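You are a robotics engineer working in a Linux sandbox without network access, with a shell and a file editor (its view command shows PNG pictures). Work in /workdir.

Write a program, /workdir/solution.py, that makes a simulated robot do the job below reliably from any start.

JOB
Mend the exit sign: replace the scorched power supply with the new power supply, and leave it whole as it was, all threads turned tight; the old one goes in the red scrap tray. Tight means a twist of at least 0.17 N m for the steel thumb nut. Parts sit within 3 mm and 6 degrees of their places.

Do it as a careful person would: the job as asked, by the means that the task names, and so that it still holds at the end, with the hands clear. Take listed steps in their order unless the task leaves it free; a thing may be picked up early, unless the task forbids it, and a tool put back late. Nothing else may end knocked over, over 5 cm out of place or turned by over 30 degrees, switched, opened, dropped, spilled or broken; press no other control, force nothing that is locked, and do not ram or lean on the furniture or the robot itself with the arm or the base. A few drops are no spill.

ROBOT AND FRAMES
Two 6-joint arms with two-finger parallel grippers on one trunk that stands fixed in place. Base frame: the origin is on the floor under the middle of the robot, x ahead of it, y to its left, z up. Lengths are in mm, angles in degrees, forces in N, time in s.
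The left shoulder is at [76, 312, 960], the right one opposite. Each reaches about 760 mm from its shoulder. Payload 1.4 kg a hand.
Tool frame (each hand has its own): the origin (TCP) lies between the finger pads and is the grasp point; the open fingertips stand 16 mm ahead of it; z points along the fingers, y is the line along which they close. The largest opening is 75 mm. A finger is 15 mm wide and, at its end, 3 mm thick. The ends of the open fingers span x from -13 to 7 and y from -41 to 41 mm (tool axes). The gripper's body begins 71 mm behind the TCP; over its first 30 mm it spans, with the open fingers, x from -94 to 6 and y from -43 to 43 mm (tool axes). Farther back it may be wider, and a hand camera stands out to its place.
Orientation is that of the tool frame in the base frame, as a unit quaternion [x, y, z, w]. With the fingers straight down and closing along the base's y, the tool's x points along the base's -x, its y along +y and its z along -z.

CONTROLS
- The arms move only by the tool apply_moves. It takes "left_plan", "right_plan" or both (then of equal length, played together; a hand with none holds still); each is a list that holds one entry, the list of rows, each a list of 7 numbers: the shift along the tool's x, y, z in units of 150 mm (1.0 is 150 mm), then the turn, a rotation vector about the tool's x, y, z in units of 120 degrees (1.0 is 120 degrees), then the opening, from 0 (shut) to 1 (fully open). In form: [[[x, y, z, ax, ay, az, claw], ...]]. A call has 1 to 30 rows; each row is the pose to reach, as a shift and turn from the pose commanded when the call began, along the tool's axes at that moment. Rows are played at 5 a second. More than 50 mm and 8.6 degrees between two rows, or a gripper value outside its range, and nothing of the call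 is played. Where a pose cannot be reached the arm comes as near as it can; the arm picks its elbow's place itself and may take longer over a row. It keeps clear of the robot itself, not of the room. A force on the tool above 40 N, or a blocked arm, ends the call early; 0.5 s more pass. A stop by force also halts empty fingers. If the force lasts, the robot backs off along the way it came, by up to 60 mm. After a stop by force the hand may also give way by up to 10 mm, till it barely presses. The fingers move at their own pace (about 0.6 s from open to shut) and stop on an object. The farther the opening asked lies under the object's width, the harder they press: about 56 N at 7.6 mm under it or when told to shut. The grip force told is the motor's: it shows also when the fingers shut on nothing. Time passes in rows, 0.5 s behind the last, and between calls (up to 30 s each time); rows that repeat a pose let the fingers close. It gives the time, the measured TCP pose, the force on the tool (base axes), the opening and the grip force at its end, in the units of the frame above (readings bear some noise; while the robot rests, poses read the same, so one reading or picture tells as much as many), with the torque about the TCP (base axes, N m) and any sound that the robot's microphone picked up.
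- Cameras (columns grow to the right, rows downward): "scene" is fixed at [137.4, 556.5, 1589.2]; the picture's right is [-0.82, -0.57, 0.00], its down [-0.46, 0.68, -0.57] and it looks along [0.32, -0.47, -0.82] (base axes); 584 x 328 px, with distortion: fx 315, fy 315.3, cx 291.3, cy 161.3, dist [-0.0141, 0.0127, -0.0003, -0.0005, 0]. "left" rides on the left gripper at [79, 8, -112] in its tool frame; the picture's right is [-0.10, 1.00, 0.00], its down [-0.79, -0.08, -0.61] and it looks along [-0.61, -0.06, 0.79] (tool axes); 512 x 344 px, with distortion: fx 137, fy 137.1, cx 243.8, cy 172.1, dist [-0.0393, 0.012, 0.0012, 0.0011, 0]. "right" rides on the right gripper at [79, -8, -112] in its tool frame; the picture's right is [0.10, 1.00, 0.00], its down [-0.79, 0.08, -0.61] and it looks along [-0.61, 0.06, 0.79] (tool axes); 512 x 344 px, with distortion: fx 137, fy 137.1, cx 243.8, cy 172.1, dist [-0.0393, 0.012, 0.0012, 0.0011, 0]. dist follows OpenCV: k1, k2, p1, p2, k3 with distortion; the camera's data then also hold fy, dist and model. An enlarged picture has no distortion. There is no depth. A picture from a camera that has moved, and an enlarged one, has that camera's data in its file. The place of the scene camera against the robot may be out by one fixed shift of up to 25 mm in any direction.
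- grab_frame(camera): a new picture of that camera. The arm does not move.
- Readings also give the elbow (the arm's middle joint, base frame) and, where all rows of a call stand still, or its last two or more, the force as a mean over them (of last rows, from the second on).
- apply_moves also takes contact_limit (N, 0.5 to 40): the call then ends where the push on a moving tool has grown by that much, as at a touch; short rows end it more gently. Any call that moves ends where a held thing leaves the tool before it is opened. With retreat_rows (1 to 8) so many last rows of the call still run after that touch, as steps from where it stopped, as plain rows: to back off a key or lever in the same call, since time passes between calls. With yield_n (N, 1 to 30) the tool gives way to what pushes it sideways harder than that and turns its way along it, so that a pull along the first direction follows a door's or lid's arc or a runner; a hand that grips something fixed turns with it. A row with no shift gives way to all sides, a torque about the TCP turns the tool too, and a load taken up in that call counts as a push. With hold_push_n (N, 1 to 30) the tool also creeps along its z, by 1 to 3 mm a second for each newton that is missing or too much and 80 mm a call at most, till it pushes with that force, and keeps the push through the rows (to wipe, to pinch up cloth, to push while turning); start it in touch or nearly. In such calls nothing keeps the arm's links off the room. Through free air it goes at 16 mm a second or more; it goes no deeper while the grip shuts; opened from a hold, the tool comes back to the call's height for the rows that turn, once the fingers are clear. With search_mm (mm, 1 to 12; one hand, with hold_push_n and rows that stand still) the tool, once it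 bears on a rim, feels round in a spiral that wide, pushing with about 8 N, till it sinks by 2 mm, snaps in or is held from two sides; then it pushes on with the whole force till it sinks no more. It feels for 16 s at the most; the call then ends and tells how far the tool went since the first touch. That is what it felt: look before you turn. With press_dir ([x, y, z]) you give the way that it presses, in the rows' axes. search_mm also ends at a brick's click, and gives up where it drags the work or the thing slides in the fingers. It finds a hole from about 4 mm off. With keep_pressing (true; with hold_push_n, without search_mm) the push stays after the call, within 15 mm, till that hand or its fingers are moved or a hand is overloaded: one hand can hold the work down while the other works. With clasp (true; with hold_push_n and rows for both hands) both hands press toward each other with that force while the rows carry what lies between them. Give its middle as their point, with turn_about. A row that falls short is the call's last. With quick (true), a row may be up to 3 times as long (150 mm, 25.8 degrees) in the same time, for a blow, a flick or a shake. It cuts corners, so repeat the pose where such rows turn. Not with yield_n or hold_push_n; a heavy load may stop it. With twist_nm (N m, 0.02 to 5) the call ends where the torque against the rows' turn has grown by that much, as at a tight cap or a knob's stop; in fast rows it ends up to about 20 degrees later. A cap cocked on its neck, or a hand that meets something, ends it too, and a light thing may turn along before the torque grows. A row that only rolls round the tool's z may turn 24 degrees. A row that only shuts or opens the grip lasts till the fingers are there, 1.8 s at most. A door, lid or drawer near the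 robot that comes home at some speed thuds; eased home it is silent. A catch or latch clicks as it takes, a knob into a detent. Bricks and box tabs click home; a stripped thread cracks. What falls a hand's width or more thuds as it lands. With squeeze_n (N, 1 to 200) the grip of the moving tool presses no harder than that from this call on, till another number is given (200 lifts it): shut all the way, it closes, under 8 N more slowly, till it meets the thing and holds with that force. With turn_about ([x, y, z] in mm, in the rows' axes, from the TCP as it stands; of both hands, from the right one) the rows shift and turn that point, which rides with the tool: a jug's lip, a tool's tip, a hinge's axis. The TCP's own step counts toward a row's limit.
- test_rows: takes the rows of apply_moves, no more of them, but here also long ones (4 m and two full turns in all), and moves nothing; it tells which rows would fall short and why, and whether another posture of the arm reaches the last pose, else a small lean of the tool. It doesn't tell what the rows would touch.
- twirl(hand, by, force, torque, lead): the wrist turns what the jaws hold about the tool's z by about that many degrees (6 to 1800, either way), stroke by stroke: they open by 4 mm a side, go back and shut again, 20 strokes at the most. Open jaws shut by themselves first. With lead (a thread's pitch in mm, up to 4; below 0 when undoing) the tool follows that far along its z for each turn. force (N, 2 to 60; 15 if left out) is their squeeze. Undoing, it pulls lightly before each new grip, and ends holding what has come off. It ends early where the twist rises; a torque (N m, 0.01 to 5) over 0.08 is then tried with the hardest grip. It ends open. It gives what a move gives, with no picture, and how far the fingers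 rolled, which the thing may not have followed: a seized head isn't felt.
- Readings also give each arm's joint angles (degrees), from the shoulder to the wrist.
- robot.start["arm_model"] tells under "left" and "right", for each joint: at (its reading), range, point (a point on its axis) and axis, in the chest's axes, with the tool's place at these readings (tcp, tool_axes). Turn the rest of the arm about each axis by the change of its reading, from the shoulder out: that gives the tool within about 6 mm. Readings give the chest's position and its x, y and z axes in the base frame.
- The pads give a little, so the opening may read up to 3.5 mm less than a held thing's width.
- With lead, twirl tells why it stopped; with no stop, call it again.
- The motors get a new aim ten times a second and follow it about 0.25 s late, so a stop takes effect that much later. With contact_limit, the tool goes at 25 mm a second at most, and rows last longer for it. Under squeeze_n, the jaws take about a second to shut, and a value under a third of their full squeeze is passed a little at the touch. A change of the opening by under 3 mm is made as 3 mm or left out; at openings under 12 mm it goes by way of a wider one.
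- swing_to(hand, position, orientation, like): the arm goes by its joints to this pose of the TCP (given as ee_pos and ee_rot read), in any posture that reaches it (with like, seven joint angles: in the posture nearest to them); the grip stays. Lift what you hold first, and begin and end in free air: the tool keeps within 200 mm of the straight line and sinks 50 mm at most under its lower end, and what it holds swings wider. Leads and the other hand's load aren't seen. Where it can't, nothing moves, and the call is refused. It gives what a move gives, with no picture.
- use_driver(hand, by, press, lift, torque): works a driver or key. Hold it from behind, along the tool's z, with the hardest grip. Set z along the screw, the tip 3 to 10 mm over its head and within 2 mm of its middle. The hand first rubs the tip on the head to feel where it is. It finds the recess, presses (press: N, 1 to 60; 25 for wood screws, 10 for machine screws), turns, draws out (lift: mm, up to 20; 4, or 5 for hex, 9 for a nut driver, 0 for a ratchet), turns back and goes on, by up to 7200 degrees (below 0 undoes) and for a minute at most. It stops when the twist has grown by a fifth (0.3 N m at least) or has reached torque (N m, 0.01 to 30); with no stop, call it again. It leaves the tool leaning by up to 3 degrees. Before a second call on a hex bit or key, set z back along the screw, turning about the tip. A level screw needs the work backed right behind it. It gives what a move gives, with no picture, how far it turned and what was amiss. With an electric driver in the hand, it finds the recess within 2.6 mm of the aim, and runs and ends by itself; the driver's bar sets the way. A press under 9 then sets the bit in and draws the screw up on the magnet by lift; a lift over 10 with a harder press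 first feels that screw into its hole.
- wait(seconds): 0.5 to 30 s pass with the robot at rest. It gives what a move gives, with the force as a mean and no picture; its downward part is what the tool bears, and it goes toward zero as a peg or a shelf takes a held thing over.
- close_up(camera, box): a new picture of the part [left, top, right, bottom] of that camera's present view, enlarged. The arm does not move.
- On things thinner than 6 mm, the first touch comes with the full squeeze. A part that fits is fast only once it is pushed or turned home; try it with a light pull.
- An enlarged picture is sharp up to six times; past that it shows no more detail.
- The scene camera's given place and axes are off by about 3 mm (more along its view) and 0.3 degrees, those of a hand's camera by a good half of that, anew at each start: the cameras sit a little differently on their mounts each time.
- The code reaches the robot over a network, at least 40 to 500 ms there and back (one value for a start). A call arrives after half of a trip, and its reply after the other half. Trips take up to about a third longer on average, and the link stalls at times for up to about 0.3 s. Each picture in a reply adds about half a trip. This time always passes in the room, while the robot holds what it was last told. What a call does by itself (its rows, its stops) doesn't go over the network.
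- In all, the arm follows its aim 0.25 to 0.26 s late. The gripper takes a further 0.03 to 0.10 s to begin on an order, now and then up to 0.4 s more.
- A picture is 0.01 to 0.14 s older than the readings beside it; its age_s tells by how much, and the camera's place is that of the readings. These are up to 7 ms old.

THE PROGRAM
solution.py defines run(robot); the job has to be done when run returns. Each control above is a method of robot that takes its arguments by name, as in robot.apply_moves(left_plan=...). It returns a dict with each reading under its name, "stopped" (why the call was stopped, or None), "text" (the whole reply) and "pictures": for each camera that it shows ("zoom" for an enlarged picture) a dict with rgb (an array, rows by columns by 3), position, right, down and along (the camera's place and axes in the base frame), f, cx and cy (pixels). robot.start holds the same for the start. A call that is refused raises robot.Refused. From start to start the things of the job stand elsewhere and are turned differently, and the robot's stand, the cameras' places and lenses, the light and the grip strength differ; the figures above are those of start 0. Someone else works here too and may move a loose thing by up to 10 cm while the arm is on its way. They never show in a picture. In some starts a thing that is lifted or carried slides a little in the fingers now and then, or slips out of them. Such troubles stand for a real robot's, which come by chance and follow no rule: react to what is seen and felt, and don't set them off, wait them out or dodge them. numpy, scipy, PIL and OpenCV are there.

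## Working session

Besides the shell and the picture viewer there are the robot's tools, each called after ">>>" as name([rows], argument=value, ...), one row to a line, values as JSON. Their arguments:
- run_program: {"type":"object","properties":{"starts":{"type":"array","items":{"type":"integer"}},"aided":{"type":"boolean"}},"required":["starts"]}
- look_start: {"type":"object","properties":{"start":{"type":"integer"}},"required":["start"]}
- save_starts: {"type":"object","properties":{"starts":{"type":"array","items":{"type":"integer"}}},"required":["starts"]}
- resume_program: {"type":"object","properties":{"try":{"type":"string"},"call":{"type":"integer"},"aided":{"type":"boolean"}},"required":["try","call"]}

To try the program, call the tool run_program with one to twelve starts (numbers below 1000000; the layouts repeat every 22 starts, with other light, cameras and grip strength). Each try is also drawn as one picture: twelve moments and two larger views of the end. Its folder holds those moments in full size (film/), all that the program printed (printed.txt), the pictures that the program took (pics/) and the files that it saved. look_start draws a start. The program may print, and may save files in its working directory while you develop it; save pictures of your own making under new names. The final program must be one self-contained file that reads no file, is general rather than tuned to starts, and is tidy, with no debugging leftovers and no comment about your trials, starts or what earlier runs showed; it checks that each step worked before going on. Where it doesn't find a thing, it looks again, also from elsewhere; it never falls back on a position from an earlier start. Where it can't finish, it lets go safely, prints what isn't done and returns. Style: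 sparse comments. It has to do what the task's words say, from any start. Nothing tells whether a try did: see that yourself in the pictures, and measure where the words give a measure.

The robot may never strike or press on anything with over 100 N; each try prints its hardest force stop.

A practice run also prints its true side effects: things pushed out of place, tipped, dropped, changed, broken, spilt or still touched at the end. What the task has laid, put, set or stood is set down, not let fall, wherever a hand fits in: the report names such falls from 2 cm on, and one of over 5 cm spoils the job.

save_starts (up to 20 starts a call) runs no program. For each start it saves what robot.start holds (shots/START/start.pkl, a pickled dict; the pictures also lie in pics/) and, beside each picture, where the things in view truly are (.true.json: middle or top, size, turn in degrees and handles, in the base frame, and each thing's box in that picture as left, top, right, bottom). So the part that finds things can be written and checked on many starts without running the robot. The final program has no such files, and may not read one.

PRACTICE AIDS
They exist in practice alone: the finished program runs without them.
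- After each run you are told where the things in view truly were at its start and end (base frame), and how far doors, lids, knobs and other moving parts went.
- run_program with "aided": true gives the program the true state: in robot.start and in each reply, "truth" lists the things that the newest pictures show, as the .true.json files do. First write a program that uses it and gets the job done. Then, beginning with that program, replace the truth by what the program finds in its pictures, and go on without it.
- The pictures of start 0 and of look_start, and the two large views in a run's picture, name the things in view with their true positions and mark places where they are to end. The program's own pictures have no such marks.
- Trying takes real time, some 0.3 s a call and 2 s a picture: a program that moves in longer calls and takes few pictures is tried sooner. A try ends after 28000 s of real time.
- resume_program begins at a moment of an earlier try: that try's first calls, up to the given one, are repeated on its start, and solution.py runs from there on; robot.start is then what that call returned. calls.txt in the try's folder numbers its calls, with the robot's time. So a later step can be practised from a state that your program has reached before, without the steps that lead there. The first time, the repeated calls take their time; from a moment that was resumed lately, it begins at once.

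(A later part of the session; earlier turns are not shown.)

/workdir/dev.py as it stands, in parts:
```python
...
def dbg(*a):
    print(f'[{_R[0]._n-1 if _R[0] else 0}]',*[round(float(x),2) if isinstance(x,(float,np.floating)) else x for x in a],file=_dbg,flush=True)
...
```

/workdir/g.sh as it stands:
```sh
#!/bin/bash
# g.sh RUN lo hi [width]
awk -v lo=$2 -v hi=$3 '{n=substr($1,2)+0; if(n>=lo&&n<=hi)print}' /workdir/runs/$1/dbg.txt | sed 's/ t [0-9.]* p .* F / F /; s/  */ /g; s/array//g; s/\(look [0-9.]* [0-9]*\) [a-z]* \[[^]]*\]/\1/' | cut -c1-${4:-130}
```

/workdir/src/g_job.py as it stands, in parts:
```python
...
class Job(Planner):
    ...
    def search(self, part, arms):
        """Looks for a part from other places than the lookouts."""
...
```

```bash
cd /workdir && cat src/e_bench.py; cat ex15.py ex14.py ex6.py; cat tmp/rb.py; cat tmp/tt.sh
```

```text
# ---------------------------------------------------------------- the bench and what lies on it

CELL = 3.0
FLOOR = np.stack(np.meshgrid(np.arange(-540, 541, CELL), np.arange(-330, 241, CELL), 0.0, indexing="ij"), -1)[:, :, 0]
FLOOR_POINTS = FLOOR[20:-20:20, 20::20].reshape(-1, 3)
BOARD_POINTS = Body(BOARD[:1]).cloud(20)
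WALL = [box(-5000, 5000, -5000, 5000, 900, 910, WHITE, traced=False)]
Guess = collections.namedtuple("Guess", "merit share lie T")
Guess = collections.namedtuple("Guess", "merit share lie T id", defaults=[0])  #DEV


def cells(points):
    index = np.round((points[..., :2] - FLOOR[0, 0, :2]) / CELL).astype(int)
    return tuple(np.clip(index[..., k], 0, FLOOR.shape[k] - 1) for k in (0, 1))


def relief(bodies, below=np.inf):
    """A height map of the bodies, or of their solids that reach below a height."""
    heights = np.zeros(FLOOR.shape[:2], np.float32)
    solids = [apply(body.T, solid.corners) for body in bodies for solid in body.solids]
    for corners in sorted(solids, key=lambda corners: corners[:, 2].max()):
        if corners[:, 2].min() < below:
            outline = cv2.convexHull(np.column_stack(cells(corners)[::-1]).astype(np.int32))
            cv2.fillConvexPoly(heights, outline, float(corners[:, 2].max()))
    return heights


def widen(heights, by):
    size = 2 * int(round(by / CELL)) + 1
    return cv2.dilate(heights, cv2.getStructuringElement(cv2.MORPH_ELLIPSE, (size, size)))


def closed(mask):
    return cv2.morphologyEx(np.uint8(mask), cv2.MORPH_CLOSE, np.ones((3, 3)))


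def depth_into(mask):
    return CELL * cv2.distanceTransform(mask.astype(np.uint8), cv2.DIST_L2, 5)


def guess_heights(mask):
    """Unknown things count as the taller the wider they are, and broad ones behind the sign as rising to the back."""
    depth = depth_into(mask)
    broad = mask & (widen(depth, 24) > 12) & (FLOOR[..., 1] > 66) & (np.abs(FLOOR[..., 0]) < 345)
    behind = CELL * np.cumsum(np.maximum.accumulate(broad, axis=1), axis=1, dtype=np.float32)
    return np.clip(np.maximum(np.minimum(5 * (depth - CELL), 60 + 2 * depth), 3 * widen(behind, 9)), 0, 310)


def blobs(mask, least=6):
    """The pixels of each connected patch, the largest first."""
    _, labels, stats, _ = cv2.connectedComponentsWithStats(mask.astype(np.uint8))
    return [np.argwhere(labels == k)[:, ::-1] for k in 1 + np.argsort(-stats[1:, 4])[:30] if stats[k, 4] >= least]


def rectangle(points):
    """Middle, sides (the longer first) and yaw of the smallest level rectangle round the points."""
    middle, sides, yaw = cv2.minAreaRect(points[:, :2].astype(np.float32))
    return np.r_[middle, points[0, 2]], np.sort(sides)[::-1], yaw + 90 * (sides[0] < sides[1])


class Bench:
    """Keeps track of the sign, the loose parts and the free room, by the hands' cameras."""

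    def __init__(self, robot):
        self.arms = [Arm(robot, "left"), Arm(robot, "right")]
        ends = {"left": shift(-STUD_X, 0, DECK), "right": shift(STUD_X, 0, DECK) @ turn(z=180)}
        self.nuts = [Part(f"{side} thumb nut", NUT, end @ shift(z=CLAMP_HEIGHT), STEEL, 11.0, (0,), STUD_TOP, 0.4)
                     for side, end in ends.items()]
        self.clamps = [Part(f"{side} end clamp", CLAMP, end, BLACK, 30.0, (0, 6), STUD_TOP, 1.0)
                       for side, end in ends.items()]
        self.hood = Part("hood", HOOD, shift(z=DECK), GREEN, 24.0, (10, 30, 50), RIB_TOP, 2.0)
        self.old = Part("scorched supply", SCORCHED, shift(z=POCKET), BROWN, 16.5, (0, 10, 20), DECK)
        self.new = Part("new supply", SUPPLY, shift(z=POCKET), BLUE, 16.5, (0, 10, 20), DECK, 1.5)
        self.tray = Part("scrap tray", TRAY, np.eye(4), RED)
        self.parts = [self.hood, *self.clamps, *self.nuts, self.old, self.tray, self.new]
        self.tray.found = self.new.found = False
        self.bare, self.taken = np.zeros((2,) + FLOOR.shape[:2], bool)
        self.clutter, self.berth = np.zeros((2,) + FLOOR.shape[:2], np.float32)

    def resting(self, but=()):
        return [part for part in self.parts if part.found and not part.arm and part not in but]

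    def held(self, arm):
        return [part for part in self.parts if part.arm is arm]

    def hands(self):
        return [body for arm in self.arms for body in (arm.gripper(), *self.held(arm))]

    def around(self, part):
        bench = BENCH[:1] if part and (part.T[1, 3] > 50 or not part.found) else BENCH
        return [Body(bench), Body(BOARD)] + [body for body in self.resting() + self.hands() if body is not part]

    def heights(self, but=()):
        return np.maximum(relief([Body(BOARD)] + self.resting(but)), self.clutter)

    def ground(self, part):
        """A height map of what a part may have come to lie on. The tray stays on the bench."""
        return relief([] if part is self.tray else [Body(BOARD), *self.resting()])

    def other(self, arm):
        return self.arms[arm is self.arms[0]]

    def calibrate(self, arm):
        """Finds how the camera sits on the hand from the outline of the open fingers."""
        picture = arm.picture(apply(arm.tool, [(0, 0, -5)]))
        fit = Fit([picture], [arm.gripper()], arm.tool, (2, 2, 2, 0.15, 0.15, 0.15), 5, [Body(WALL, picture.T)])
        if fit.share > 0.5:
            arm.mount = inv(fit.D @ arm.tool) @ picture.T
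        snap(fit, "fingers")  #DEV

    def find_sign(self, arm):
        """Looks for the green hood, and from the sign's edges finds where the arm stands."""
        arm.set_base(np.eye(4))
        wide = arm.picture()
        eye = wide.T[:3, 3]
        tint = wide.features - np.median(wide.features, (0, 1))
        green = closed((tint[..., 1] < -0.4) & (tint[..., 2] < 0.25))
        sign = [Body(BOARD), self.hood, *self.clamps, *self.nuts]
        for pixels in blobs(green, 25)[:4]:
            middle, sides, yaw = rectangle(wide.on_level(pixels, eye[2] - 250))
            way = (middle - eye) * 235 / sides[0]
            yaw = -90 + wrap(yaw + 90, 180)
            if not 120 < -way[2] < 600:
                continue
            guesses = [pose(eye + scale * way) @ turn(z=yaw) @ shift(z=-50)
                       for scale in (1, 0.94, 1.06, 0.88, 1.12, 1.2)]
            picture = arm.picture(apply(guesses[0], BOARD_POINTS * 1.15 + (0, 0, 40)))
            for guess in guesses:
                fit = Fit([picture], [body.moved(guess) for body in sign], guess, (30, 30, 30, 3, 3, 10), 30,
                          [arm.gripper()], [Body(BENCH, guess)])
                snap(fit, "find")  #DEV
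                if fit.share > 0.7 and fit.count > 80:
                    seen = inv(fit.D @ guess) @ arm.tool
                    arm.set_base(level(pose(seen[:3, 3], seen[:3, :3] @ arm.tool[:3, :3].T)) @ pose(-arm.tool[:3, 3]))
                    arm.learn(seen, np.diag([4, 4, 4, 0.1, 0.1, 0.1]))
                    return self.look(arm).sure
        return False

    def look(self, arm, *points):
        """A picture of the sign and the points. It is sure if the sign in it has told where the hand truly is."""
        arm.correction = np.eye(4)
        picture = arm.picture(np.vstack([BOARD_POINTS, *points]))
        own = [arm.gripper(), *self.held(arm)]
        marks = [Body(BOARD)] + [part for part in (self.hood, self.old) if part.is_home()]
        rest = [Body(BENCH)] + self.resting(marks) + [self.other(arm).gripper(), *self.held(self.other(arm))]
        spread = arm.spread()
        within = 2 * norm(spread[:3]) + norm(spread[3:]) * norm(arm.tool[:3, 3]) / 40
        fit = best_fit([picture], marks, pose(arm.tool[:3, 3]), [(spread * k, within * k) for k in (1, 3)], own, rest)
        picture.sure = fit.share > 0.62 and fit.count > 25
        snap(fit, "look", arm.name, spread, gap(arm.tool, inv(fit.D) @ arm.tool))  #DEV
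        if picture.sure:
            seen = inv(fit.D) @ arm.tool
            arm.learn(seen, fit.covariance)
            arm.correction = inv(arm.tool) @ seen
            picture.T = seen @ arm.mount
        return picture

    def measure(self, part, pictures, *ranges):
        """Corrects a part's pose by its edges; False where the pictures don't show it there."""
        fit = best_fit(pictures, [part], part.arm.tool @ shift(z=10) if part.arm else part.T, ranges, self.around(part))
        snap(fit, part.name, gap(part.T, fit.D @ part.T))  #DEV
        if fit.share < (0.38 if part.shape is NUT and not part.arm else 0.52) or fit.count < 10:
            return False
        part.T = fit.D @ part.T
        return True

    def tint(self, picture):
        """The picture's colours, with its brightness and colour cast taken out."""
        spots = FLOOR[30:-30:3, 52:-66:3].reshape(-1, 3)
        spots = spots[picture.shows(spots) & unhidden(spots, picture, self.around(None)[1:])]
        if not len(spots):
            raise Trouble("the bench is not in view")
        return picture.features + LOOK[TABLE] - np.median(sample(picture.features, picture.project(spots)), 0)

    def patches(self, part, picture):
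        """Unexplained patches of a part's colour: how unlike the part each is, and its pose on what lies under it."""
        size, eye = np.sort(np.ptp(part.points[:, :2], axis=0))[::-1], picture.T[:3, 3]
        rays = picture.rays(np.indices(picture.size).T)
        depth, surface = (a.reshape(rays.shape[:2]) for a in cast(self.around(part), eye, rays.reshape(-1, 3)))
        tint = self.tint(picture)
        own, known = (norm((tint - LOOK[material]) / SPREAD[material]) for material in (part.material, surface // 2))
        alike = norm((LOOK - LOOK[part.material]) / (SPREAD + SPREAD[part.material])) < 0.9
        match = (own < np.minimum(known, 2.8)) & (cv2.dilate(np.uint8(alike[surface // 2]), np.ones((3, 3))) == 0)
        ground = self.ground(part)
        for pixels in blobs(cv2.morphologyEx(closed(match), cv2.MORPH_OPEN, np.ones((2, 2)))):
            # It lies on what is seen behind it, or on something higher that the line of sight passes over.
            behind = max(np.median((eye[2] + depth * rays[..., 2])[pixels[:, 1], pixels[:, 0]]), 0)
            for under in (behind, *np.unique(ground[ground > behind + 20])):
                middle, sides, yaw = rectangle(picture.on_level(pixels, under + part.height * 0.6))
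                if abs(middle[0]) < 560 and under < STUD_TOP - 1 and under in (behind, ground[cells(middle)]):
                    odd, far = norm(np.log(sides / (size + part.height / 2))), norm(middle - [part.T[:3, 3], eye]).sum()
                    yield odd + far / 800 + self.clutter[cells(middle)] / 200, shift(*middle[:2], under) @ turn(z=yaw)

    def identify(self, part, place, arms):
        """The best guess of how and where a part lies near a place."""
        around, frame = self.around(part), apply(place, part.points * 1.6)
        pictures, guesses = [arms[0].picture(frame)], []
        ground = -widen(-self.ground(part), 3)

        def landed(lie, T):
            """The pose at which the part, moved along the line of sight, comes down on something."""
            sight = pictures[0].T[:3, 3] - T[:3, 3]
            steps = np.arange(20, -20, -0.5)[:, None] * sight / sight[2]
            touches = headroom(Body(laid(part.shape, lie), T).corners() + steps[:, None], ground) < 0.3
            return T if norm(T[:2, 3] - part.home[:2, 3]) < 5 or not touches[-1] else pose(steps[touches.argmax()]) @ T

        def consider(lie, T, spread=(15, 15, 2.5, 0.3, 0.3, 20)):
            body = Body(laid(part.shape, lie), T)
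            fits = [Fit([picture], [body], T, spread, spread[0] + 4, around) for picture in pictures]
            share, count, sought = np.transpose([(fit.share, fit.count, fit.sought) for fit in fits])
            T = landed(lie, fits[0].D @ T)
            under = relief([Body(body.solids, T)]) > 0
            propped = np.any((ground > 0)[under] | ~self.bare[under])
            doubt = 0.03 * (lie != UPRIGHT) + (0.08 if propped else 0.4) * (tilt_of(T) > 1.5)
            merit = np.average(share, weights=sought) + 0.15 * np.log1p(count.sum()) - doubt
            guesses.append(Guess(merit, share[0] * (count[0] > 12), lie, T))
            guesses[-1] = guesses[-1]._replace(id=fits[0].id)  #DEV

        def best(count):
            kinds = {}
            for guess in sorted(guesses, key=lambda guess: -guess.merit):
                kinds.setdefault((guess.lie, round(yaw_of(guess.T) / 20)), guess)
            return list(kinds.values())[:count]

        for lie in [UPRIGHT] + LIES.get(part.material, []):
            ends = Body(laid(part.shape, lie)).corners()[:, 0]
            for yaw in range(0, 30 if part.shape is NUT and lie[1] % 180 == 0 else 360, 30):
                consider(lie, place @ turn(z=yaw) @ shift(-(ends.min() + ends.max()) / 2))
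            if lie == UPRIGHT and best(1)[0].share > 0.87:
                return best(1)[0]
        # The place may be that of one end only, and the part may lean on something.
        for guess, by in itertools.product(best(4), (-0.4, -0.2, 0.2, 0.4)):
            consider(guess.lie, guess.T @ shift(by * part.length))
        for guess, yaw in itertools.product(best(4), (90, 180, 270)):
            consider(guess.lie, guess.T @ turn(z=yaw))
        for guess, yaw, by in itertools.product(best(2), (0, 180), (-0.14, -0.07, 0, 0.07, 0.14)):
            consider(UPRIGHT, guess.T @ turn(z=yaw) @ shift(by * part.length), (8, 5, 2.5, 0.3, 0.3, 5))
        for guess, tilt in itertools.product(best(4), ((0, 0), (20, 0), (-20, 0), (0, 20), (0, -20))):
            leaning = guess.T @ shift(z=part.height / 2 + 4) @ turn(*tilt) @ shift(z=-part.height / 2)
            consider(guess.lie, leaning, (8, 8, 4, 10, 10, 15))
        pictures += [arm.picture(frame) for arm in arms[1:]]
        finalists, guesses = best(8), []
        for guess in finalists:
            consider(guess.lie, guess.T, (2.5, 2.5, 2.5, 0.1, 0.1, 2))
        dbg("rivals", [(round(float(g.merit), 2), g.lie, round(yaw_of(g.T))) for g in best(3)])  #DEV
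        return best(1)[0]

    def find_on_stud(self, nut, arms):
        seat = shift(z=THREAD / 2) @ nut.home
        pictures = [arm.picture(apply(seat, nut.points * 1.6)) for arm in arms]
        fit = best_fit(pictures, [Body(NUT, seat)], seat, [((0.7, 0.7, 3, 1, 1, 0.1), 4, shift(z=z)) for z in (3, -3)],
                       self.around(nut))
        snap(fit, "on stud", gap(nut.home, fit.D @ seat))  #DEV
        if fit.share > 0.58 and fit.count > 12:
            nut.T, nut.found = fit.D @ seat, True
        return nut.found

    def find(self, part, views):
        """Looks for a part from close up: at the likeliest patches, and where it was last. True if it is found."""
        arms = [arm for arm, _ in views]
        if part.solids is NUT and self.find_on_stud(part, arms):
            return True
        patches = [(odd, arm, place) for arm, wide in views for odd, place in self.patches(part, wide)]
        leads, guesses = [patch[1:] for patch in sorted(patches, key=lambda patch: patch[0])[:7]], []
        leads[2:2] = [(arm, part.home if part.over_home(part.T) else level(part.T)) for arm in arms]
        busy = widen(np.uint8(self.taken | (relief([self.tray]) * self.tray.found > 10)), 18)
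        for arm, place in leads:
            guess = self.identify(part, place, [arm] + [other for other in arms if other is not arm])
            dbg("find", part.name, [(round(float(guess.share), 2), guess.lie, guess.id, as_vector(guess.T).round())], tru(part))  #DEV
            share = guess.share - 0.04 * sum(norm(guess.T[:3, 3] - point) < 20 for point in part.missed_at)
            if share > 0.66 and guess.merit > (1.35 if busy[cells(guess.T[:3, 3])] else 1.1):
                guesses.append((share + guess.merit, guess, arm))
            if share > 0.8 and guess.merit > 1.3:
                break
        if guesses:
            _, guess, arm = max(guesses, key=lambda entry: entry[0])
            part.lay(guess.lie)
            part.T, part.found = guess.T, True
            self.read_label(part, arm.picture(apply(part.T, part.points)))
        return part.found

    def read_label(self, part, picture):
        """Turns a part's frame so that the print on its top reads along x; True if it had to."""
        if part.tipped or part.material not in DARK_MARKS:
            return False
        marks = np.array([apply(part.T @ turn(z=yaw), DARK_MARKS[part.material]) for yaw in (0, 180)])
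        steep = unit(picture.T[:3, 3] - marks)[..., 2] > 0.3
        seen = (steep & picture.shows(marks) & unhidden(marks, picture, self.around(part))).all(0)
        dark, light = (np.log(sample(picture.rgb, picture.project(marks))[..., 0] + 6) * seen).mean(1)
        dbg("label", dark, light)  #DEV
        if dark > light + 0.02:
            part.T = part.T @ turn(z=180)
        return dark > light + 0.02

    def chart(self, pictures):
        """Updates the map of the bench: where it is bare, and where other things stand."""
        bare, taken = np.zeros((2,) + FLOOR.shape[:2], bool)
        for picture in pictures:
            in_view = picture.shows(FLOOR) & unhidden(FLOOR, picture, self.around(None)[1:])
            plain = norm((sample(self.tint(picture), picture.project(FLOOR)) - LOOK[TABLE]) / SPREAD[TABLE]) < 2.6
            bare |= in_view & plain
            taken |= (depth_into(in_view) > 10) & ~plain
        self.taken = (self.taken | taken) & ~bare
        self.bare = cv2.medianBlur(np.uint8((self.bare | bare) & ~self.taken), 3) > 0
        behind_front = np.cumsum(depth_into(self.bare) > 15, axis=1) > 0
        known = widen(relief(self.resting()), 6) > 0
        unknown = ~self.bare & ~known & behind_front
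        self.clutter = guess_heights(self.taken & unknown)
        # The berth to keep where there is room allows for a foot that the sign hides.
        foot = (FLOOR[..., 1] > 70) & (np.abs(FLOOR[..., 0]) < 200) & (widen(np.uint8(self.taken), 42) > 0)
        self.berth = guess_heights((self.taken | foot) & unknown)
        # Walls may stand where the bench ends, at the right and at the back.
        walls = np.percentile(FLOOR[self.bare][:, :2], 99.5, axis=0)
        self.clutter[(FLOOR[..., :2] > walls - 6).any(-1)] = 1000
        for arm in self.arms:
            arm.walls = walls
def run(robot):
    robot=Logged(robot);J=restore(robot);J.failed_holds=[];a=J.arms[0]
    for b in J.arms:b.take(b.call('wait',seconds=.5));b.swing(b.q);b.correction=np.eye(4)
    a.opening=0;J.old.arm=a;J.old.place=inv(turn(z=-90)@hand((0,-20,16.5),0,25))
    J.tray.note_missing()
    try:
        J.recover();J.attempt(J.scrap,J.old);dbg('DONE scrap')
        for p in(J.new,J.hood):J.attempt(J.put_in,p);dbg('DONE',p.name)
        print('done')
    except Trouble as e:print(e)
_run=run
def probe(J,nut):
    arm,pitch,yaws=J.stroke(nut)
    T=lambda y:hand(apply(nut.home,(0,0,13)),y,pitch)
    J.reach(arm,nut,inv(nut.T)@T(90*np.sign(nut.home[0,3])))
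    arm.move(*[T(y) for y in np.linspace(90*np.sign(nut.home[0,3]),yaws[0],15)]);out=[(tru(nut)[0][1],None)]
    for y in yaws[1:12]:
        arm.move(T(y),opening=0,squeeze_n=200);out.append((tru(nut)[0][1],arm.twist))
    arm.press(nut.T[:3,3],0);J.let_go(arm,nut);dbg('PROBE',nut.name,' '.join(f'{wrap(a-out[0][0])}:{b}' for a,b in out[1:]))
_fin=Job.finish
def _finish(J):
    _fin(J)
    for n in J.nuts[::-1]:probe(J,n)
Job.finish=_finish
def run(robot):
    robot=Logged(robot);t=_tm.process_time()
    if 'CKPT' in globals():J=restore(robot)
    else:J=Job(robot);J.step=0
    try:
        for name,*f in J.steps()[J.step:]:
            J.attempt(*f);J.step+=1;ckpt(f's{J.step}_',J);dbg('DONE',name,'cpu',_tm.process_time()-t,'time',max(a.reply['time'] for a in J.arms))
        print('done')
    except Trouble as e:print(name,e);dbg('FAILED',name,e);J.give_up()
    except Exception as e:print('CRASH',repr(e)[:80]);dbg('FAILED',__import__('traceback').format_exc())
import sys;sys.path.insert(0,'/workdir')
from rl import load
exec(open('/workdir/solution.py').read())
class R:_n=0
r=R();_R[0]=r;J=restore(r);a=J.arms[0]
L={n:d for n,name,kw,d in load('76_853434')}
a.take(L[193]);a.opening=0;a.correction=np.eye(4);J.old.arm=a;J.old.place=inv(turn(z=-90)@hand((0,-20,16.5),0,25))
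pts=gripper_points(23);T=a.tool
print(T[:3,3],a.leeway(T),a.walls,a.q,a.limits.T)
for rise in range(0,100,16):
    S=shift(z=rise)@T;h=a.hull(S,np.vstack([pts,apply(J.old.place,J.old.points)]))
    try:a.solve(S);ok=1
    except Trouble:ok=0
    print(rise,ok,a.strain(S),headroom(h,J.clutter).round(),headroom(h,np.minimum(widen(J.heights(),12),85)).round())
for d in /workdir/runs/$1_*; do r=$(basename $d); echo $r; /workdir/g.sh $r 0 9999 190 | grep -E "PROBE|TROUB|tight |crack|thud|FAILED" | sed 's/\.0:/:/g; s/ thumb nut//'; grep -E "final .*clamp" $d/dbg.txt | tr -d '[]' | awk '{printf "clamp %s ", $NF}'; grep " sag " $d/dbg.txt | awk '{if($4<lo)lo=$4; if($4>hi)hi=$4; if($3<a)a=$3; if($3>b)b=$3} END{print "dev",lo,hi,"lead",a,b}'; done
```

```bash
cd /workdir && ls runs | tail -12; bash tmp/tt.sh 074 | cut -c1-220; grep -nE "stroke|TROUB|tight|sag" runs/074_start156382/dbg.txt | tail -75 | cut -c1-200
```

```text
069_start853434
070_start853434
071_start853434
072_start853434
073_start156
073_start853434
074_start138
074_start155
074_start156382
074_start853434
075_start853434
076_start853434
074_start138
[308] tight 0.28 [0.46, 0.35, -0.02, 0.5, 0.04, 0.36] 35.4
[405] tight 0.29 [0.1, 0.12, 0.44, 0.49, 0.14, 0.48] 34.6
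[439] PROBE right 0:0.06 1:-0.23 7:-0.41 14:-0.23 22:-0.16 29:-0.08 37:-0.04 44:-0.07 50:-0.09 57:-0.04 65:-0.04
[464] PROBE left 3:-0.4 10:-0.33 18:-0.22 25:-0.11 33:-0.08 40:-0.06 47:-0.04 54:-0.09 61:-0.03 69:-0.09 76:-0.04
clamp 0.24 clamp -0.26 dev -2.74 2.06 lead -3.0 1.41
074_start155
[324] TROUBLE stopped in row 6 (right hand): the held thing left the tool; the commanded pose is now the measured one
[346] tight 0.28 [0.36, 0.35, 0.0, 0.48, 0.04, 0.47] 45.7
[431] tight 0.28 [0.0, 0.14, 0.42, 0.31, 0.28, 0.53] 46.1
[465] PROBE right 3:-0.48 10:-0.38 18:-0.31 25:-0.21 33:-0.02 41:-0.11 48:-0.08 55:-0.09 62:-0.05 69:-0.06 77:-0.07
[484] PROBE left 2:-0.47 9:-0.3 17:-0.26 25:-0.09 33:-0.04 40:-0.03 47:-0.01 55:-0.02 62:-0.04 69:-0.03 77:-0.03
clamp -0.11 clamp -0.52 dev -3.81 1.79 lead -3.0 5.0
074_start156382
[308] TROUBLE stopped in row 6 (right hand): the held thing left the tool; the commanded pose is now the measured one
[328] tight 0.28 [0.09, 0.47, 0.23, 0.38, 0.22, 0.27] 31.5
[405] TROUBLE stopped in row 4 (left hand): the held thing left the tool; the commanded pose is now the measured one
[420] TROUBLE stopped in row 6 (left hand): the held thing left the tool; the commanded pose is now the measured one
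[437] TROUBLE stopped in row 6 (left hand): the held thing left the tool; the commanded pose is now the measured one
[453] TROUBLE stopped in row 2 (left hand): the held thing left the tool; the commanded pose is now the measured one
[469] TROUBLE stopped in row 1 (left hand): the held thing left the tool; the commanded pose is now the measured one
[490] tight 0.25 [0.08, 0.45, -0.01, 0.52, 0.04, 0.44] 41.0
[525] PROBE right 1:-0.18 1:-0.01 1:-0.12 4:-0.42 11:-0.24 19:-0.15 27:-0.08 35:-0.03 41:-0.04 49:-0.07 56:-0.08
[548] PROBE left 0:0.07 0:-0.42 7:-0.42 14:-0.31 22:-0.25 30:-0.04 37:-0.07 44:-0.05 52:-0.05 58:-0.06 66:-0.05
clamp 0.95 clamp -0.28 dev -1.73 1.79 lead -3.0 
074_start853434
[144] TROUBLE stopped in row 5 (left hand): the held thing left the tool; the commanded pose is now the measured one
[181] TROUBLE the scrap tray is not where it was
[206] TROUBLE the place for the scorched supply is not free
[215] TROUBLE the place for the scorched supply is not free
[225] TROUBLE the place for the scorched supply is not free
[234] TROUBLE the place for the scorched supply is not free
[259] TROUBLE the scrap tray is not where it was
[274] TROUBLE the scrap tray is not where it was
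[295] TROUBLE the scrap tray is not where it was
[295] FAILED put the scorched supply in the tray the scrap tray is not where it was
dev -6.48 1.9 lead -1.22 5.0
451:[354] sag -1.59 -0.43
452:[356] stroke 23.2 0.1 5.03 [ 0.36  0.93  0.52  0.05 -0.38  0.05] [([-133.8, -0.7, 79.0], 154, 0)]
453:[356] sag -1.85 0.52
454:[358] stroke 23.9 0.08 4.63 [ 0.64  1.06  0.24  0.25 -0.41  0.01] [([-133.8, -0.7, 78.0], 7, 0)]
455:[358] sag -1.97 0.24
456:[360] stroke 22.4 0.07 4.22 [ 1.96  1.17 -0.23  0.56 -0.3  -0.15] [([-133.8, -0.7, 78.0], -149, 0)]
457:[360] sag -1.85 -0.23
458:[362] stroke 22.4 0.06 3.81 [ 0.07  0.92  1.09  0.14 -0.34  0.36] [([-133.8, -0.7, 78.0], 72, 0)]
459:[362] sag -2.4 1.09
460:[364] stroke 22.4 0.01 3.4 [ 0.57  0.91  0.49  0.25 -0.38  0.4 ] [([-133.8, -0.7, 77.0], -63, 0)]
461:[364] sag -2.64 0.49
462:[366] stroke 22.0 0.03 2.99 [ 2.18  1.13  1.04  0.31 -0.54  0.34] [([-133.8, -0.7, 77.0], 162, 0)]
463:[366] sag -3.0 1.04
464:[368] stroke 22.4 0.06 2.58 [ 1.17  0.94  0.59  0.12 -0.35  0.16] [([-133.8, -0.7, 76.0], 27, 0)]
465:[368] sag -3.0 0.59
466:[370] stroke 23.6 0.06 2.18 [ 0.27  1.02  0.01  0.1  -0.15  0.32] [([-133.8, -0.7, 76.0], -117, 0)]
467:[370] sag -3.0 0.01
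468:[372] stroke 23.9 0.08 1.77 [ 0.26  0.87  0.55  0.12 -0.56  0.38] [([-133.8, -0.7, 76.0], 97, 0)]
469:[372] sag -3.0 0.55
470:[374] stroke 22.0 0.06 1.36 [ 1.39  1.12  0.13  0.48 -0.4   0.12] [([-133.8, -0.7, 75.0], -60, 0)]
471:[374] sag -3.0 0.13
472:[376] stroke 23.2 0.03 1.3 [-2.49  0.42  0.84  0.09  0.28  0.39] [([-133.8, -0.7, 75.0], -79, 0)]
473:[377] stroke 22.4 0.01 1.24 [-1.81  1.7   0.7   0.53  0.5   0.66] [([-133.8, -0.7, 75.0], -93, 0)]
474:[378] stroke 22.0 0.02 1.18 [-1.58  2.53  0.62  0.7   0.2   0.11] [([-133.8, -0.7, 75.0], -114, 0)]
475:[379] stroke 22.0 0.09 1.13 [-0.78  2.73  0.38  0.64 -0.07  0.48] [([-133.8, -0.7, 75.0], -134, 0)]
476:[380] stroke 22.0 0.09 1.07 [ 0.01  2.58  0.26  0.5  -0.29  0.24] [([-133.8, -0.7, 75.0], -155, 0)]
477:[381] stroke 22.0 0.05 1.01 [ 1.16  1.76 -0.23  0.38 -0.29  0.24] [([-133.8, -0.7, 75.0], -176, 0)]
478:[382] stroke 22.0 0.03 0.95 [ 1.52  1.24  0.17  0.35 -0.5   0.32] [([-133.8, -0.7, 75.0], 163, 0)]
479:[382] sag -3.0 0.17
480:[384] stroke 22.4 0.02 0.89 [-3.    1.34  1.1   0.41  0.45  0.63] [([-133.8, -0.7, 75.0], 152, 0)]
481:[385] stroke 22.0 0.06 0.83 [-2.6   2.03  1.18  0.5   0.45  0.34] [([-133.8, -0.7, 75.0], 132, 0)]
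482:[386] stroke 22.0 0.02 0.78 [-1.68  2.78  1.11  0.86  0.17  0.4 ] [([-133.8, -0.7, 75.0], 111, 0)]
483:[387] stroke 22.0 0.04 0.72 [-0.53  2.87  0.72  0.54 -0.02  0.58] [([-133.8, -0.7, 75.0], 91, 0)]
484:[388] stroke 22.0 -0.01 0.66 [ 0.33  2.55  0.54  0.63 -0.21  0.22] [([-133.8, -0.7, 75.0], 70, 0)]
485:[389] stroke 22.0 0.02 0.6 [ 1.26  2.15  0.51  0.42 -0.33  0.34] [([-133.8, -0.7, 75.0], 49, 0)]
486:[390] stroke 22.0 0.01 0.54 [ 2.07  0.99  0.49  0.39 -0.69  0.37] [([-133.8, -0.7, 74.0], 28, 0)]
487:[390] sag -3.0 0.49
488:[392] stroke 23.6 0.05 0.48 [-2.32  0.26  0.58  0.18  0.56  0.05] [([-133.8, -0.7, 74.0], 8, 0)]
489:[393] stroke 23.2 0.06 0.43 [-1.83  0.86  0.56  0.33  0.36  0.43] [([-133.8, -0.7, 74.0], -12, 0)]
490:[394] stroke 22.4 0.04 0.37 [-1.53  1.03  0.29  0.26  0.24  0.16] [([-133.8, -0.7, 74.0], -25, 0)]
491:[395] stroke 22.4 0.04 0.31 [-1.24  1.47  0.11  0.32  0.1   0.12] [([-133.8, -0.7, 74.0], -46, 0)]
492:[396] stroke 22.4 0.05 0.25 [-0.64  1.32 -0.26  0.29  0.13  0.58] [([-133.8, -0.7, 74.0], -66, 0)]
493:[397] stroke 22.4 0.05 0.19 [-0.38  1.3  -0.11  0.48 -0.11  0.38] [([-133.8, -0.7, 74.0], -86, 0)]
494:[398] stroke 22.4 0.04 0.13 [ 0.17  0.72 -0.55  0.13 -0.09  0.08] [([-133.8, -0.7, 74.0], -107, 0)]
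495:[398] sag -2.73 -0.55
496:[400] stroke 22.4 0.13 0.08 [-1.77 -0.5   0.45 -0.11  0.17  0.78] [([-133.8, -0.7, 74.0], -116, 0)]
497:[401] stroke 22.4 0.44 0.02 [-1.78  0.22  0.41  0.49 -0.02  2.55] [([-133.8, -0.7, 74.0], -131, 0)]
498:[402] stroke 23.9 0.25 0.0 [-1.41  2.17  0.29  0.56 -0.07  1.6 ] [([-133.8, -0.7, 74.0], -133, 0)]
499:[403] stroke 22.0 0.21 0.0 [-0.15  3.64 -0.14  0.93 -0.38  0.86] [([-133.8, -0.7, 74.0], -133, 0)]
500:[404] stroke 22.8 0.39 0.0 [ 1.95  5.36 -0.15  0.99 -0.43  2.15] [([-133.8, -0.7, 74.0], -136, 0)]
502:[405] TROUBLE stopped in row 4 (left hand): the held thing left the tool; the commanded pose is now the measured one
507:[414] stroke -165.43 left 20 [-84  63]
516:[420] TROUBLE stopped in row 6 (left hand): the held thing left the tool; the commanded pose is now the measured one
521:[429] stroke -165.46 left 20 [-84  63]
529:[435] stroke 23.9 0.28 0.28 [-2.95  1.25  0.28  0.58  0.09  1.97] [([-133.8, -0.7, 74.0], -137, 0)]
530:[436] stroke 22.0 0.15 0.22 [-2.41  2.74  0.5   0.9   0.34  0.97] [([-133.8, -0.7, 74.0], -137, 0)]
532:[437] TROUBLE stopped in row 6 (left hand): the held thing left the tool; the commanded pose is now the measured one
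537:[446] stroke -165.45 left 20 [-84  63]
545:[452] stroke 23.2 0.28 0.35 [-3.47  2.01  0.61  0.82  0.42  2.09] [([-133.8, -0.7, 74.0], -137, 0)]
547:[453] TROUBLE stopped in row 2 (left hand): the held thing left the tool; the commanded pose is now the measured one
552:[462] stroke -165.44 left 20 [-84  63]
560:[468] stroke 23.2 0.14 0.28 [-3.55  2.14  0.36  0.89  0.48  1.66] [([-133.8, -0.7, 74.0], -138, 0)]
562:[469] TROUBLE stopped in row 1 (left hand): the held thing left the tool; the commanded pose is now the measured one
567:[478] stroke -165.45 left 20 [-84  63]
575:[484] stroke 23.9 0.4 0.31 [-3.41  1.35  0.73  0.63  0.01  2.19] [([-133.8, -0.7, 74.0], -138, 0)]
576:[485] stroke 22.4 0.08 0.25 [-1.79  0.43  0.57  0.43  0.36  0.31] [([-133.8, -0.7, 74.0], -138, 0)]
577:[486] stroke 23.6 0.45 0.19 [-1.18  2.26  0.62  0.75  0.02  2.85] [([-133.8, -0.7, 74.0], -139, 0)]
578:[487] stroke 22.8 -0.01 0.13 [-1.26  2.04  0.39  0.41 -0.18  0.37] [([-133.8, -0.7, 74.0], -139, 0)]
579:[488] stroke 23.6 0.52 0.07 [ 0.08  1.57  0.18 -0.01 -0.17  2.9 ] [([-133.8, -0.7, 74.0], -140, 0)]
580:[489] stroke 23.2 0.04 0.01 [-2.17  0.19 -0.26 -0.03  0.15  0.51] [([-133.8, -0.7, 74.0], -140, 0)]
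581:[490] stroke 23.2 0.44 0.0 [-1.43  0.53 -0.02 -0.28 -0.44  2.87] [([-133.8, -0.7, 74.0], -141, 0)]
582:[490] tight 0.25 [0.08, 0.45, -0.01, 0.52, 0.04, 0.44] 41.0
585:[492] DONE tighten the left thumb nut cpu 66.5 time 1528.5
600:[505] stroke -167.27 right 20 [-42 105]
609:[525] stroke -165.44 left 20 [-84  63]
```

```bash
cd /workdir && cat src/a_geom.py | sed -n 1,85p; grep -n "class Part" -A95 src/b_shapes.py; grep -n "FINGER_SECTIONS" -B1 -A12 src/b_shapes.py | head -60
```

```text
"""Mends the exit sign: takes it apart, swaps the power supply and builds it up again."""
import collections
import contextlib
import copy
import functools
import itertools

import cv2
import numpy as np
from scipy.spatial.transform import Rotation


# ---------------------------------------------------------------- geometry (mm, degrees)

def rot(v):
    return cv2.Rodrigues(np.radians(np.asarray(v, float)))[0]


def rotvec(T):
    return Rotation.from_matrix(T[:3, :3]).as_rotvec(degrees=True)


def pose(p=(0, 0, 0), R=None):
    T = np.eye(4)
    T[:3, 3] = p
    if R is not None:
        T[:3, :3] = R
    return T


def shift(x=0.0, y=0.0, z=0.0):
    return pose((x, y, z))


def turn(x=0.0, y=0.0, z=0.0):
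    return pose(R=rot((x, y, z)))


def inv(T):
    return np.linalg.inv(T)


def apply(T, points):
    return np.asarray(points, float) @ T[:3, :3].T + T[:3, 3]


def as_pose(v):
    return pose(v[:3], rot(v[3:]))


def as_vector(T):
    return np.r_[T[:3, 3], rotvec(T)]


def wrap(angle, period=360.0):
    return (angle + period / 2) % period - period / 2


def yaw_of(T):
    return bearing(T[:, 0])


def tilt_of(T):
    return np.degrees(np.arccos(np.clip(T[2, 2], -1, 1)))


def level(T):
    return pose(T[:3, 3]) @ turn(z=yaw_of(T))


def gap(A, B):
    """The shift and turn from A to B, in the axes that both are given in."""
    return np.r_[B[:3, 3] - A[:3, 3], rotvec(B[:3, :3] @ A[:3, :3].T)]


def bearing(v):
    return np.degrees(np.arctan2(v[1], v[0]))


def norm(v):
    return np.linalg.norm(v, axis=-1)


def unit(v):
    return v / np.maximum(norm(v), 1e-9)[..., None]
226:class Part(Body):
227-    """A loose thing. It is gripped across its y axis, at a height and at one of some places along its x axis.
228-    rim is the height at which it first meets the sign on its way home, play how far off it may be there."""
229-
230-    def __init__(self, name, shape, home, material, grip_height=0.0, grip_places=(0,), rim=0.0, play=0.0):
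231-        self.arm, self.found, self.loose, self.missed_at = None, True, False, []
232-        super().__init__(shape, home)
233-        self.name, self.shape, self.home, self.material = name, shape, home, material
234-        self.upright_grip, self.rim, self.play = (grip_height, grip_places), rim, play
235-        self.lay(UPRIGHT)
236-
237-    def lay(self, lie):
238-        self.lie, self.tipped, self.solids = lie, lie != UPRIGHT, laid(self.shape, lie)
239-        self.round = self.shape is NUT and lie[1] % 180 == 0
240-        self.points = Body(self.solids).cloud()
241-        self.length, self.width, self.height = np.ptp(self.points, axis=0)
242-        tipped_grip = 0.6 * self.height, (0.2 * self.length,)
243-        self.grip_height, self.grip_places = tipped_grip if self.tipped else self.upright_grip
244-        self.opening = min(round(self.width) + 22, 75)
245-
246-    @property
247-    def T(self):
248-        return self.arm.tool @ self.place if self.arm else self.place
249-
250-    @T.setter
251-    def T(self, T):
252-        self.place = inv(self.arm.tool) @ T if self.arm else T
253-
254-    @property
255-    def lift(self):
256-        return self.T[2, 3] - self.home[2, 3]
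257-
258-    def give_to(self, arm):
259-        T, self.arm = self.T, arm
260-        self.T = T
261-
262-    def note_missing(self):
263-        self.found = False
264-        self.missed_at.append(self.T[:3, 3])
265-
266-    def over_home(self, T):
267-        return norm(T[:2, 3] - self.home[:2, 3]) < 5 and tilt_of(T) < 12 and not self.tipped
268-
269-    def is_home(self):
270-        """Whether it rests in its seat; a nut anywhere on its thread."""
271-        off = gap(self.home, self.T)
272-        if self.solids is NUT:
273-            off[2:] = max(off[2] - THREAD, 0), tilt_of(self.T), 0, 0
274-        at_rest = self.found and not (self.arm or self.loose or self.tipped)
275-        return at_rest and norm(off[:3]) < 2.4 and norm(off[3:]) < 4.5
276-
277-    def fits(self, width):
278-        return np.ptp(self.solids[0].corners[:, 1]) - 4 < width < self.width + (5 if self.tipped else 2)
168-# Cross-sections of a finger in the tool frame: z, front x, back x, inner y, outer y.
169:FINGER_SECTIONS = [(16, 2.5, -0.8, 0, 1.5), (14.5, 6, -5.4, 0, 3.0), (11, 6, -9.3, 0, 3.3), (-5, 6, -21.4, -0.1, 6.3),
170-                   (-9, 6, -26.2, 0.5, 6.5), (-25, 6, -40.5, 1.4, 12.8), (-45, 6, -64.4, 4.4, 21.3),
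171-                   (-52, 6, -94, 3, 26), (-71, 6, -94, 3, 27)]
172-
173-
174-@functools.lru_cache(maxsize=64)
175-def gripper_solids(width):
176-    solids = [box(-94, 6, -50, 50, -101, -68, FINGER, traced=False),
177-              disc(-44, 0, 30, -200, -101, FINGER, count=8, traced=False),
178-              box(64, 108, -28, 28, -144, -98, FINGER, traced=False)]
179-    for side in (-1, 1):
180-        cuts = [[(x, side * (width / 2 + y), z)
181-                 for x, y in ((front, inner), (front, outer), (back, outer), (back, inner))]
182:                for z, front, back, inner, outer in FINGER_SECTIONS]
183-        solids += [Prism(a, b, FINGER, traced=a[0][2] > -40) for a, b in zip(cuts, cuts[1:])]
184-    return solids
185-
186-
187-@functools.lru_cache(maxsize=16)
188-def gripper_points(width):
189-    return Body(gripper_solids(width)).cloud()
190-
191-
192-FINGERS_DOWN = pose(R=[[0, -1, 0], [-1, 0, 0], [0, 0, -1]])
193-
194-
```

```bash
cd /workdir && sed -n 192,225p src/b_shapes.py; cat > tmp/sx.py <<'E'
import sys,re,glob,numpy as np
for d in sorted(sum([glob.glob(f'runs/{r}_*') for r in sys.argv[1:]],[])):
    yaws=None;cur=[];rows=[]
    def flush():
        global rows
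        if rows:
            a=np.array(rows);print(d[5:],name,len(a),'x mean %.1f min %.1f max %.1f | y mean %.1f'%(a[:,0].mean(),a[:,0].min(),a[:,0].max(),a[:,1].mean()), 'tight x', [round(r[0],1) for r in rows if r[2]>.2])
        rows=[]
    for l in open(d+'/dbg.txt'):
        m=re.search(r'stroke -?[\d.]+ (left|right) (\d+) \[\s*(-?\d+)\s+(-?\d+)\]',l)
        if m: flush();name=m.group(0);lo,hi=int(m[3]),int(m[4]);cur=[];continue
        m=re.search(r'stroke ([\d.]+) (-?[\d.]+) ([\d.]+) \[([^\]]*)\]',l)
        if m: cur.append((float(m[2]),float(m[3]),[float(v) for v in m[4].split()]))
        if ' sag ' in l or 'tight ' in l or 'TROUB' in l:
            if len(cur)>1:
                for k,(t,lift,g) in enumerate(cur):
                    y=np.radians(max(hi-21*(k+1),lo));rows.append((g[0]*np.sin(y)-g[1]*np.cos(y),-g[0]*np.cos(y)-g[1]*np.sin(y),t))
            cur=[]
    flush()
E
python3 tmp/sx.py 073 074 | sed 's/np.float64//g; s/[()]//g'
```

```text
FINGERS_DOWN = pose(R=[[0, -1, 0], [-1, 0, 0], [0, 0, -1]])


def hand(point, yaw, pitch, lean=0.0):
    """The tool's pose with the middle of its pads at the point. At yaw 0 the camera is on the robot's side."""
    return pose(point) @ turn(z=yaw) @ turn(y=lean) @ FINGERS_DOWN @ turn(y=-pitch) @ shift(z=-10)


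# The ways a part may lie: tipped about x or y after a turn about z.
UPRIGHT = (0, 0, 0)
LIES = {BLACK: [(0, 73, 0), (0, -90, 0), (0, 90, 90), (0, -90, 90), (0, 180, 0)],
        STEEL: [(0, 42, 0), (0, 90, 0), (0, 180, 0)], BLUE: [(90, 0, 0), (180, 0, 0)],
        GREEN: [(90, 0, 0), (-90, 0, 0), (180, 0, 0)]}


def lying(solids, lie):
    """The pose in which the solids lie that way on the origin."""
    T = turn(*lie[:2]) @ turn(z=lie[2])
    corners = Body(solids, T).corners()
    foot = (corners.min(0) + corners.max(0)) / 2 - (0, 0, np.ptp(corners[:, 2]) / 2)
    return pose(-foot) @ T


def laid(solids, lie):
    if lie == UPRIGHT:
        return solids
    tipped = [solid.moved(lying(solids, lie)) for solid in solids]
    if solids is NUT:
        # Steel shows its own colour where it faces up, and elsewhere mirrors what is round it.
        for solid in tipped[:3]:
            solid.surfaces = 2 * np.where(solid.normals[:, 2] > 0.7, STEEL, MIRROR)
    return tipped


073_start156 stroke -162.82 right 25 [-42 105] 54 x mean -0.8 min -3.7 max 1.6 | y mean 0.7 tight x [-2.4, -1.4, -1.5, 0.9, 0.5, -2.8, -1.6, -3.0, -0.7, 1.6, -3.3, -2.0, -1.3, 1.6, -3.3, -3.7, -3.4]
073_start156 stroke -167.27 left 20 [-105   42] 26 x mean -0.2 min -2.2 max 2.0 | y mean 0.7 tight x [0.3, 0.2, 0.2, 2.0]
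073_start853434 stroke -161.91 right 25 [-42 105] 31 x mean -0.9 min -2.1 max 0.2 | y mean 0.6 tight x [0.1, 0.2, -2.1, -1.1]
073_start853434 stroke -167.38 left 20 [-112   35] 28 x mean 0.1 min -1.0 max 1.1 | y mean 1.2 tight x [0.4, 0.4]
074_start138 stroke -167.42 right 20 [-35 112] 35 x mean -2.1 min -3.5 max -0.1 | y mean -0.5 tight x [-0.8, -2.4, -1.6, -0.1]
074_start138 stroke -165.73 left 20 [-84  63] 31 x mean -0.5 min -1.6 max 1.0 | y mean 0.5 tight x [-0.8, -1.3, -0.3]
074_start155 stroke -166.93 right 20 [-49  98] 31 x mean -3.2 min -4.4 max -1.7 | y mean 0.6 tight x [-4.4]
074_start155 stroke -166.93 right 20 [-49  98] 6 x mean -0.6 min -2.2 max 1.5 | y mean 1.0 tight x [-0.4, -2.2, -2.1, 1.5]
074_start155 stroke -167.27 left 20 [-105   42] 34 x mean 0.5 min -1.5 max 2.7 | y mean 1.3 tight x [0.6, -0.2, 0.5, 2.5]
074_start156382 stroke -167.27 right 20 [-42 105] 32 x mean -2.0 min -3.3 max -0.6 | y mean -0.0 tight x [-0.7, -1.2, -1.7, -2.5]
074_start156382 stroke -167.27 right 20 [-42 105] 6 x mean -1.9 min -3.3 max -0.8 | y mean 0.6 tight x [-3.3, -0.8, -2.5, -1.3, -1.7]
074_start156382 stroke -165.38 left 20 [-84  63] 26 x mean -1.9 min -5.3 max -0.2 | y mean 1.4 tight x [-0.8, -2.2, -3.3, -5.3]
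074_start156382 stroke -165.46 left 20 [-84  63] 2 x mean -3.2 min -3.4 max -2.9 | y mean 1.3 tight x [-2.9]
074_start156382 stroke -165.45 left 20 [-84  63] 7 x mean -0.9 min -3.3 max 1.8 | y mean 1.3 tight x [-3.3, -2.3, -1.2, 1.4]
```

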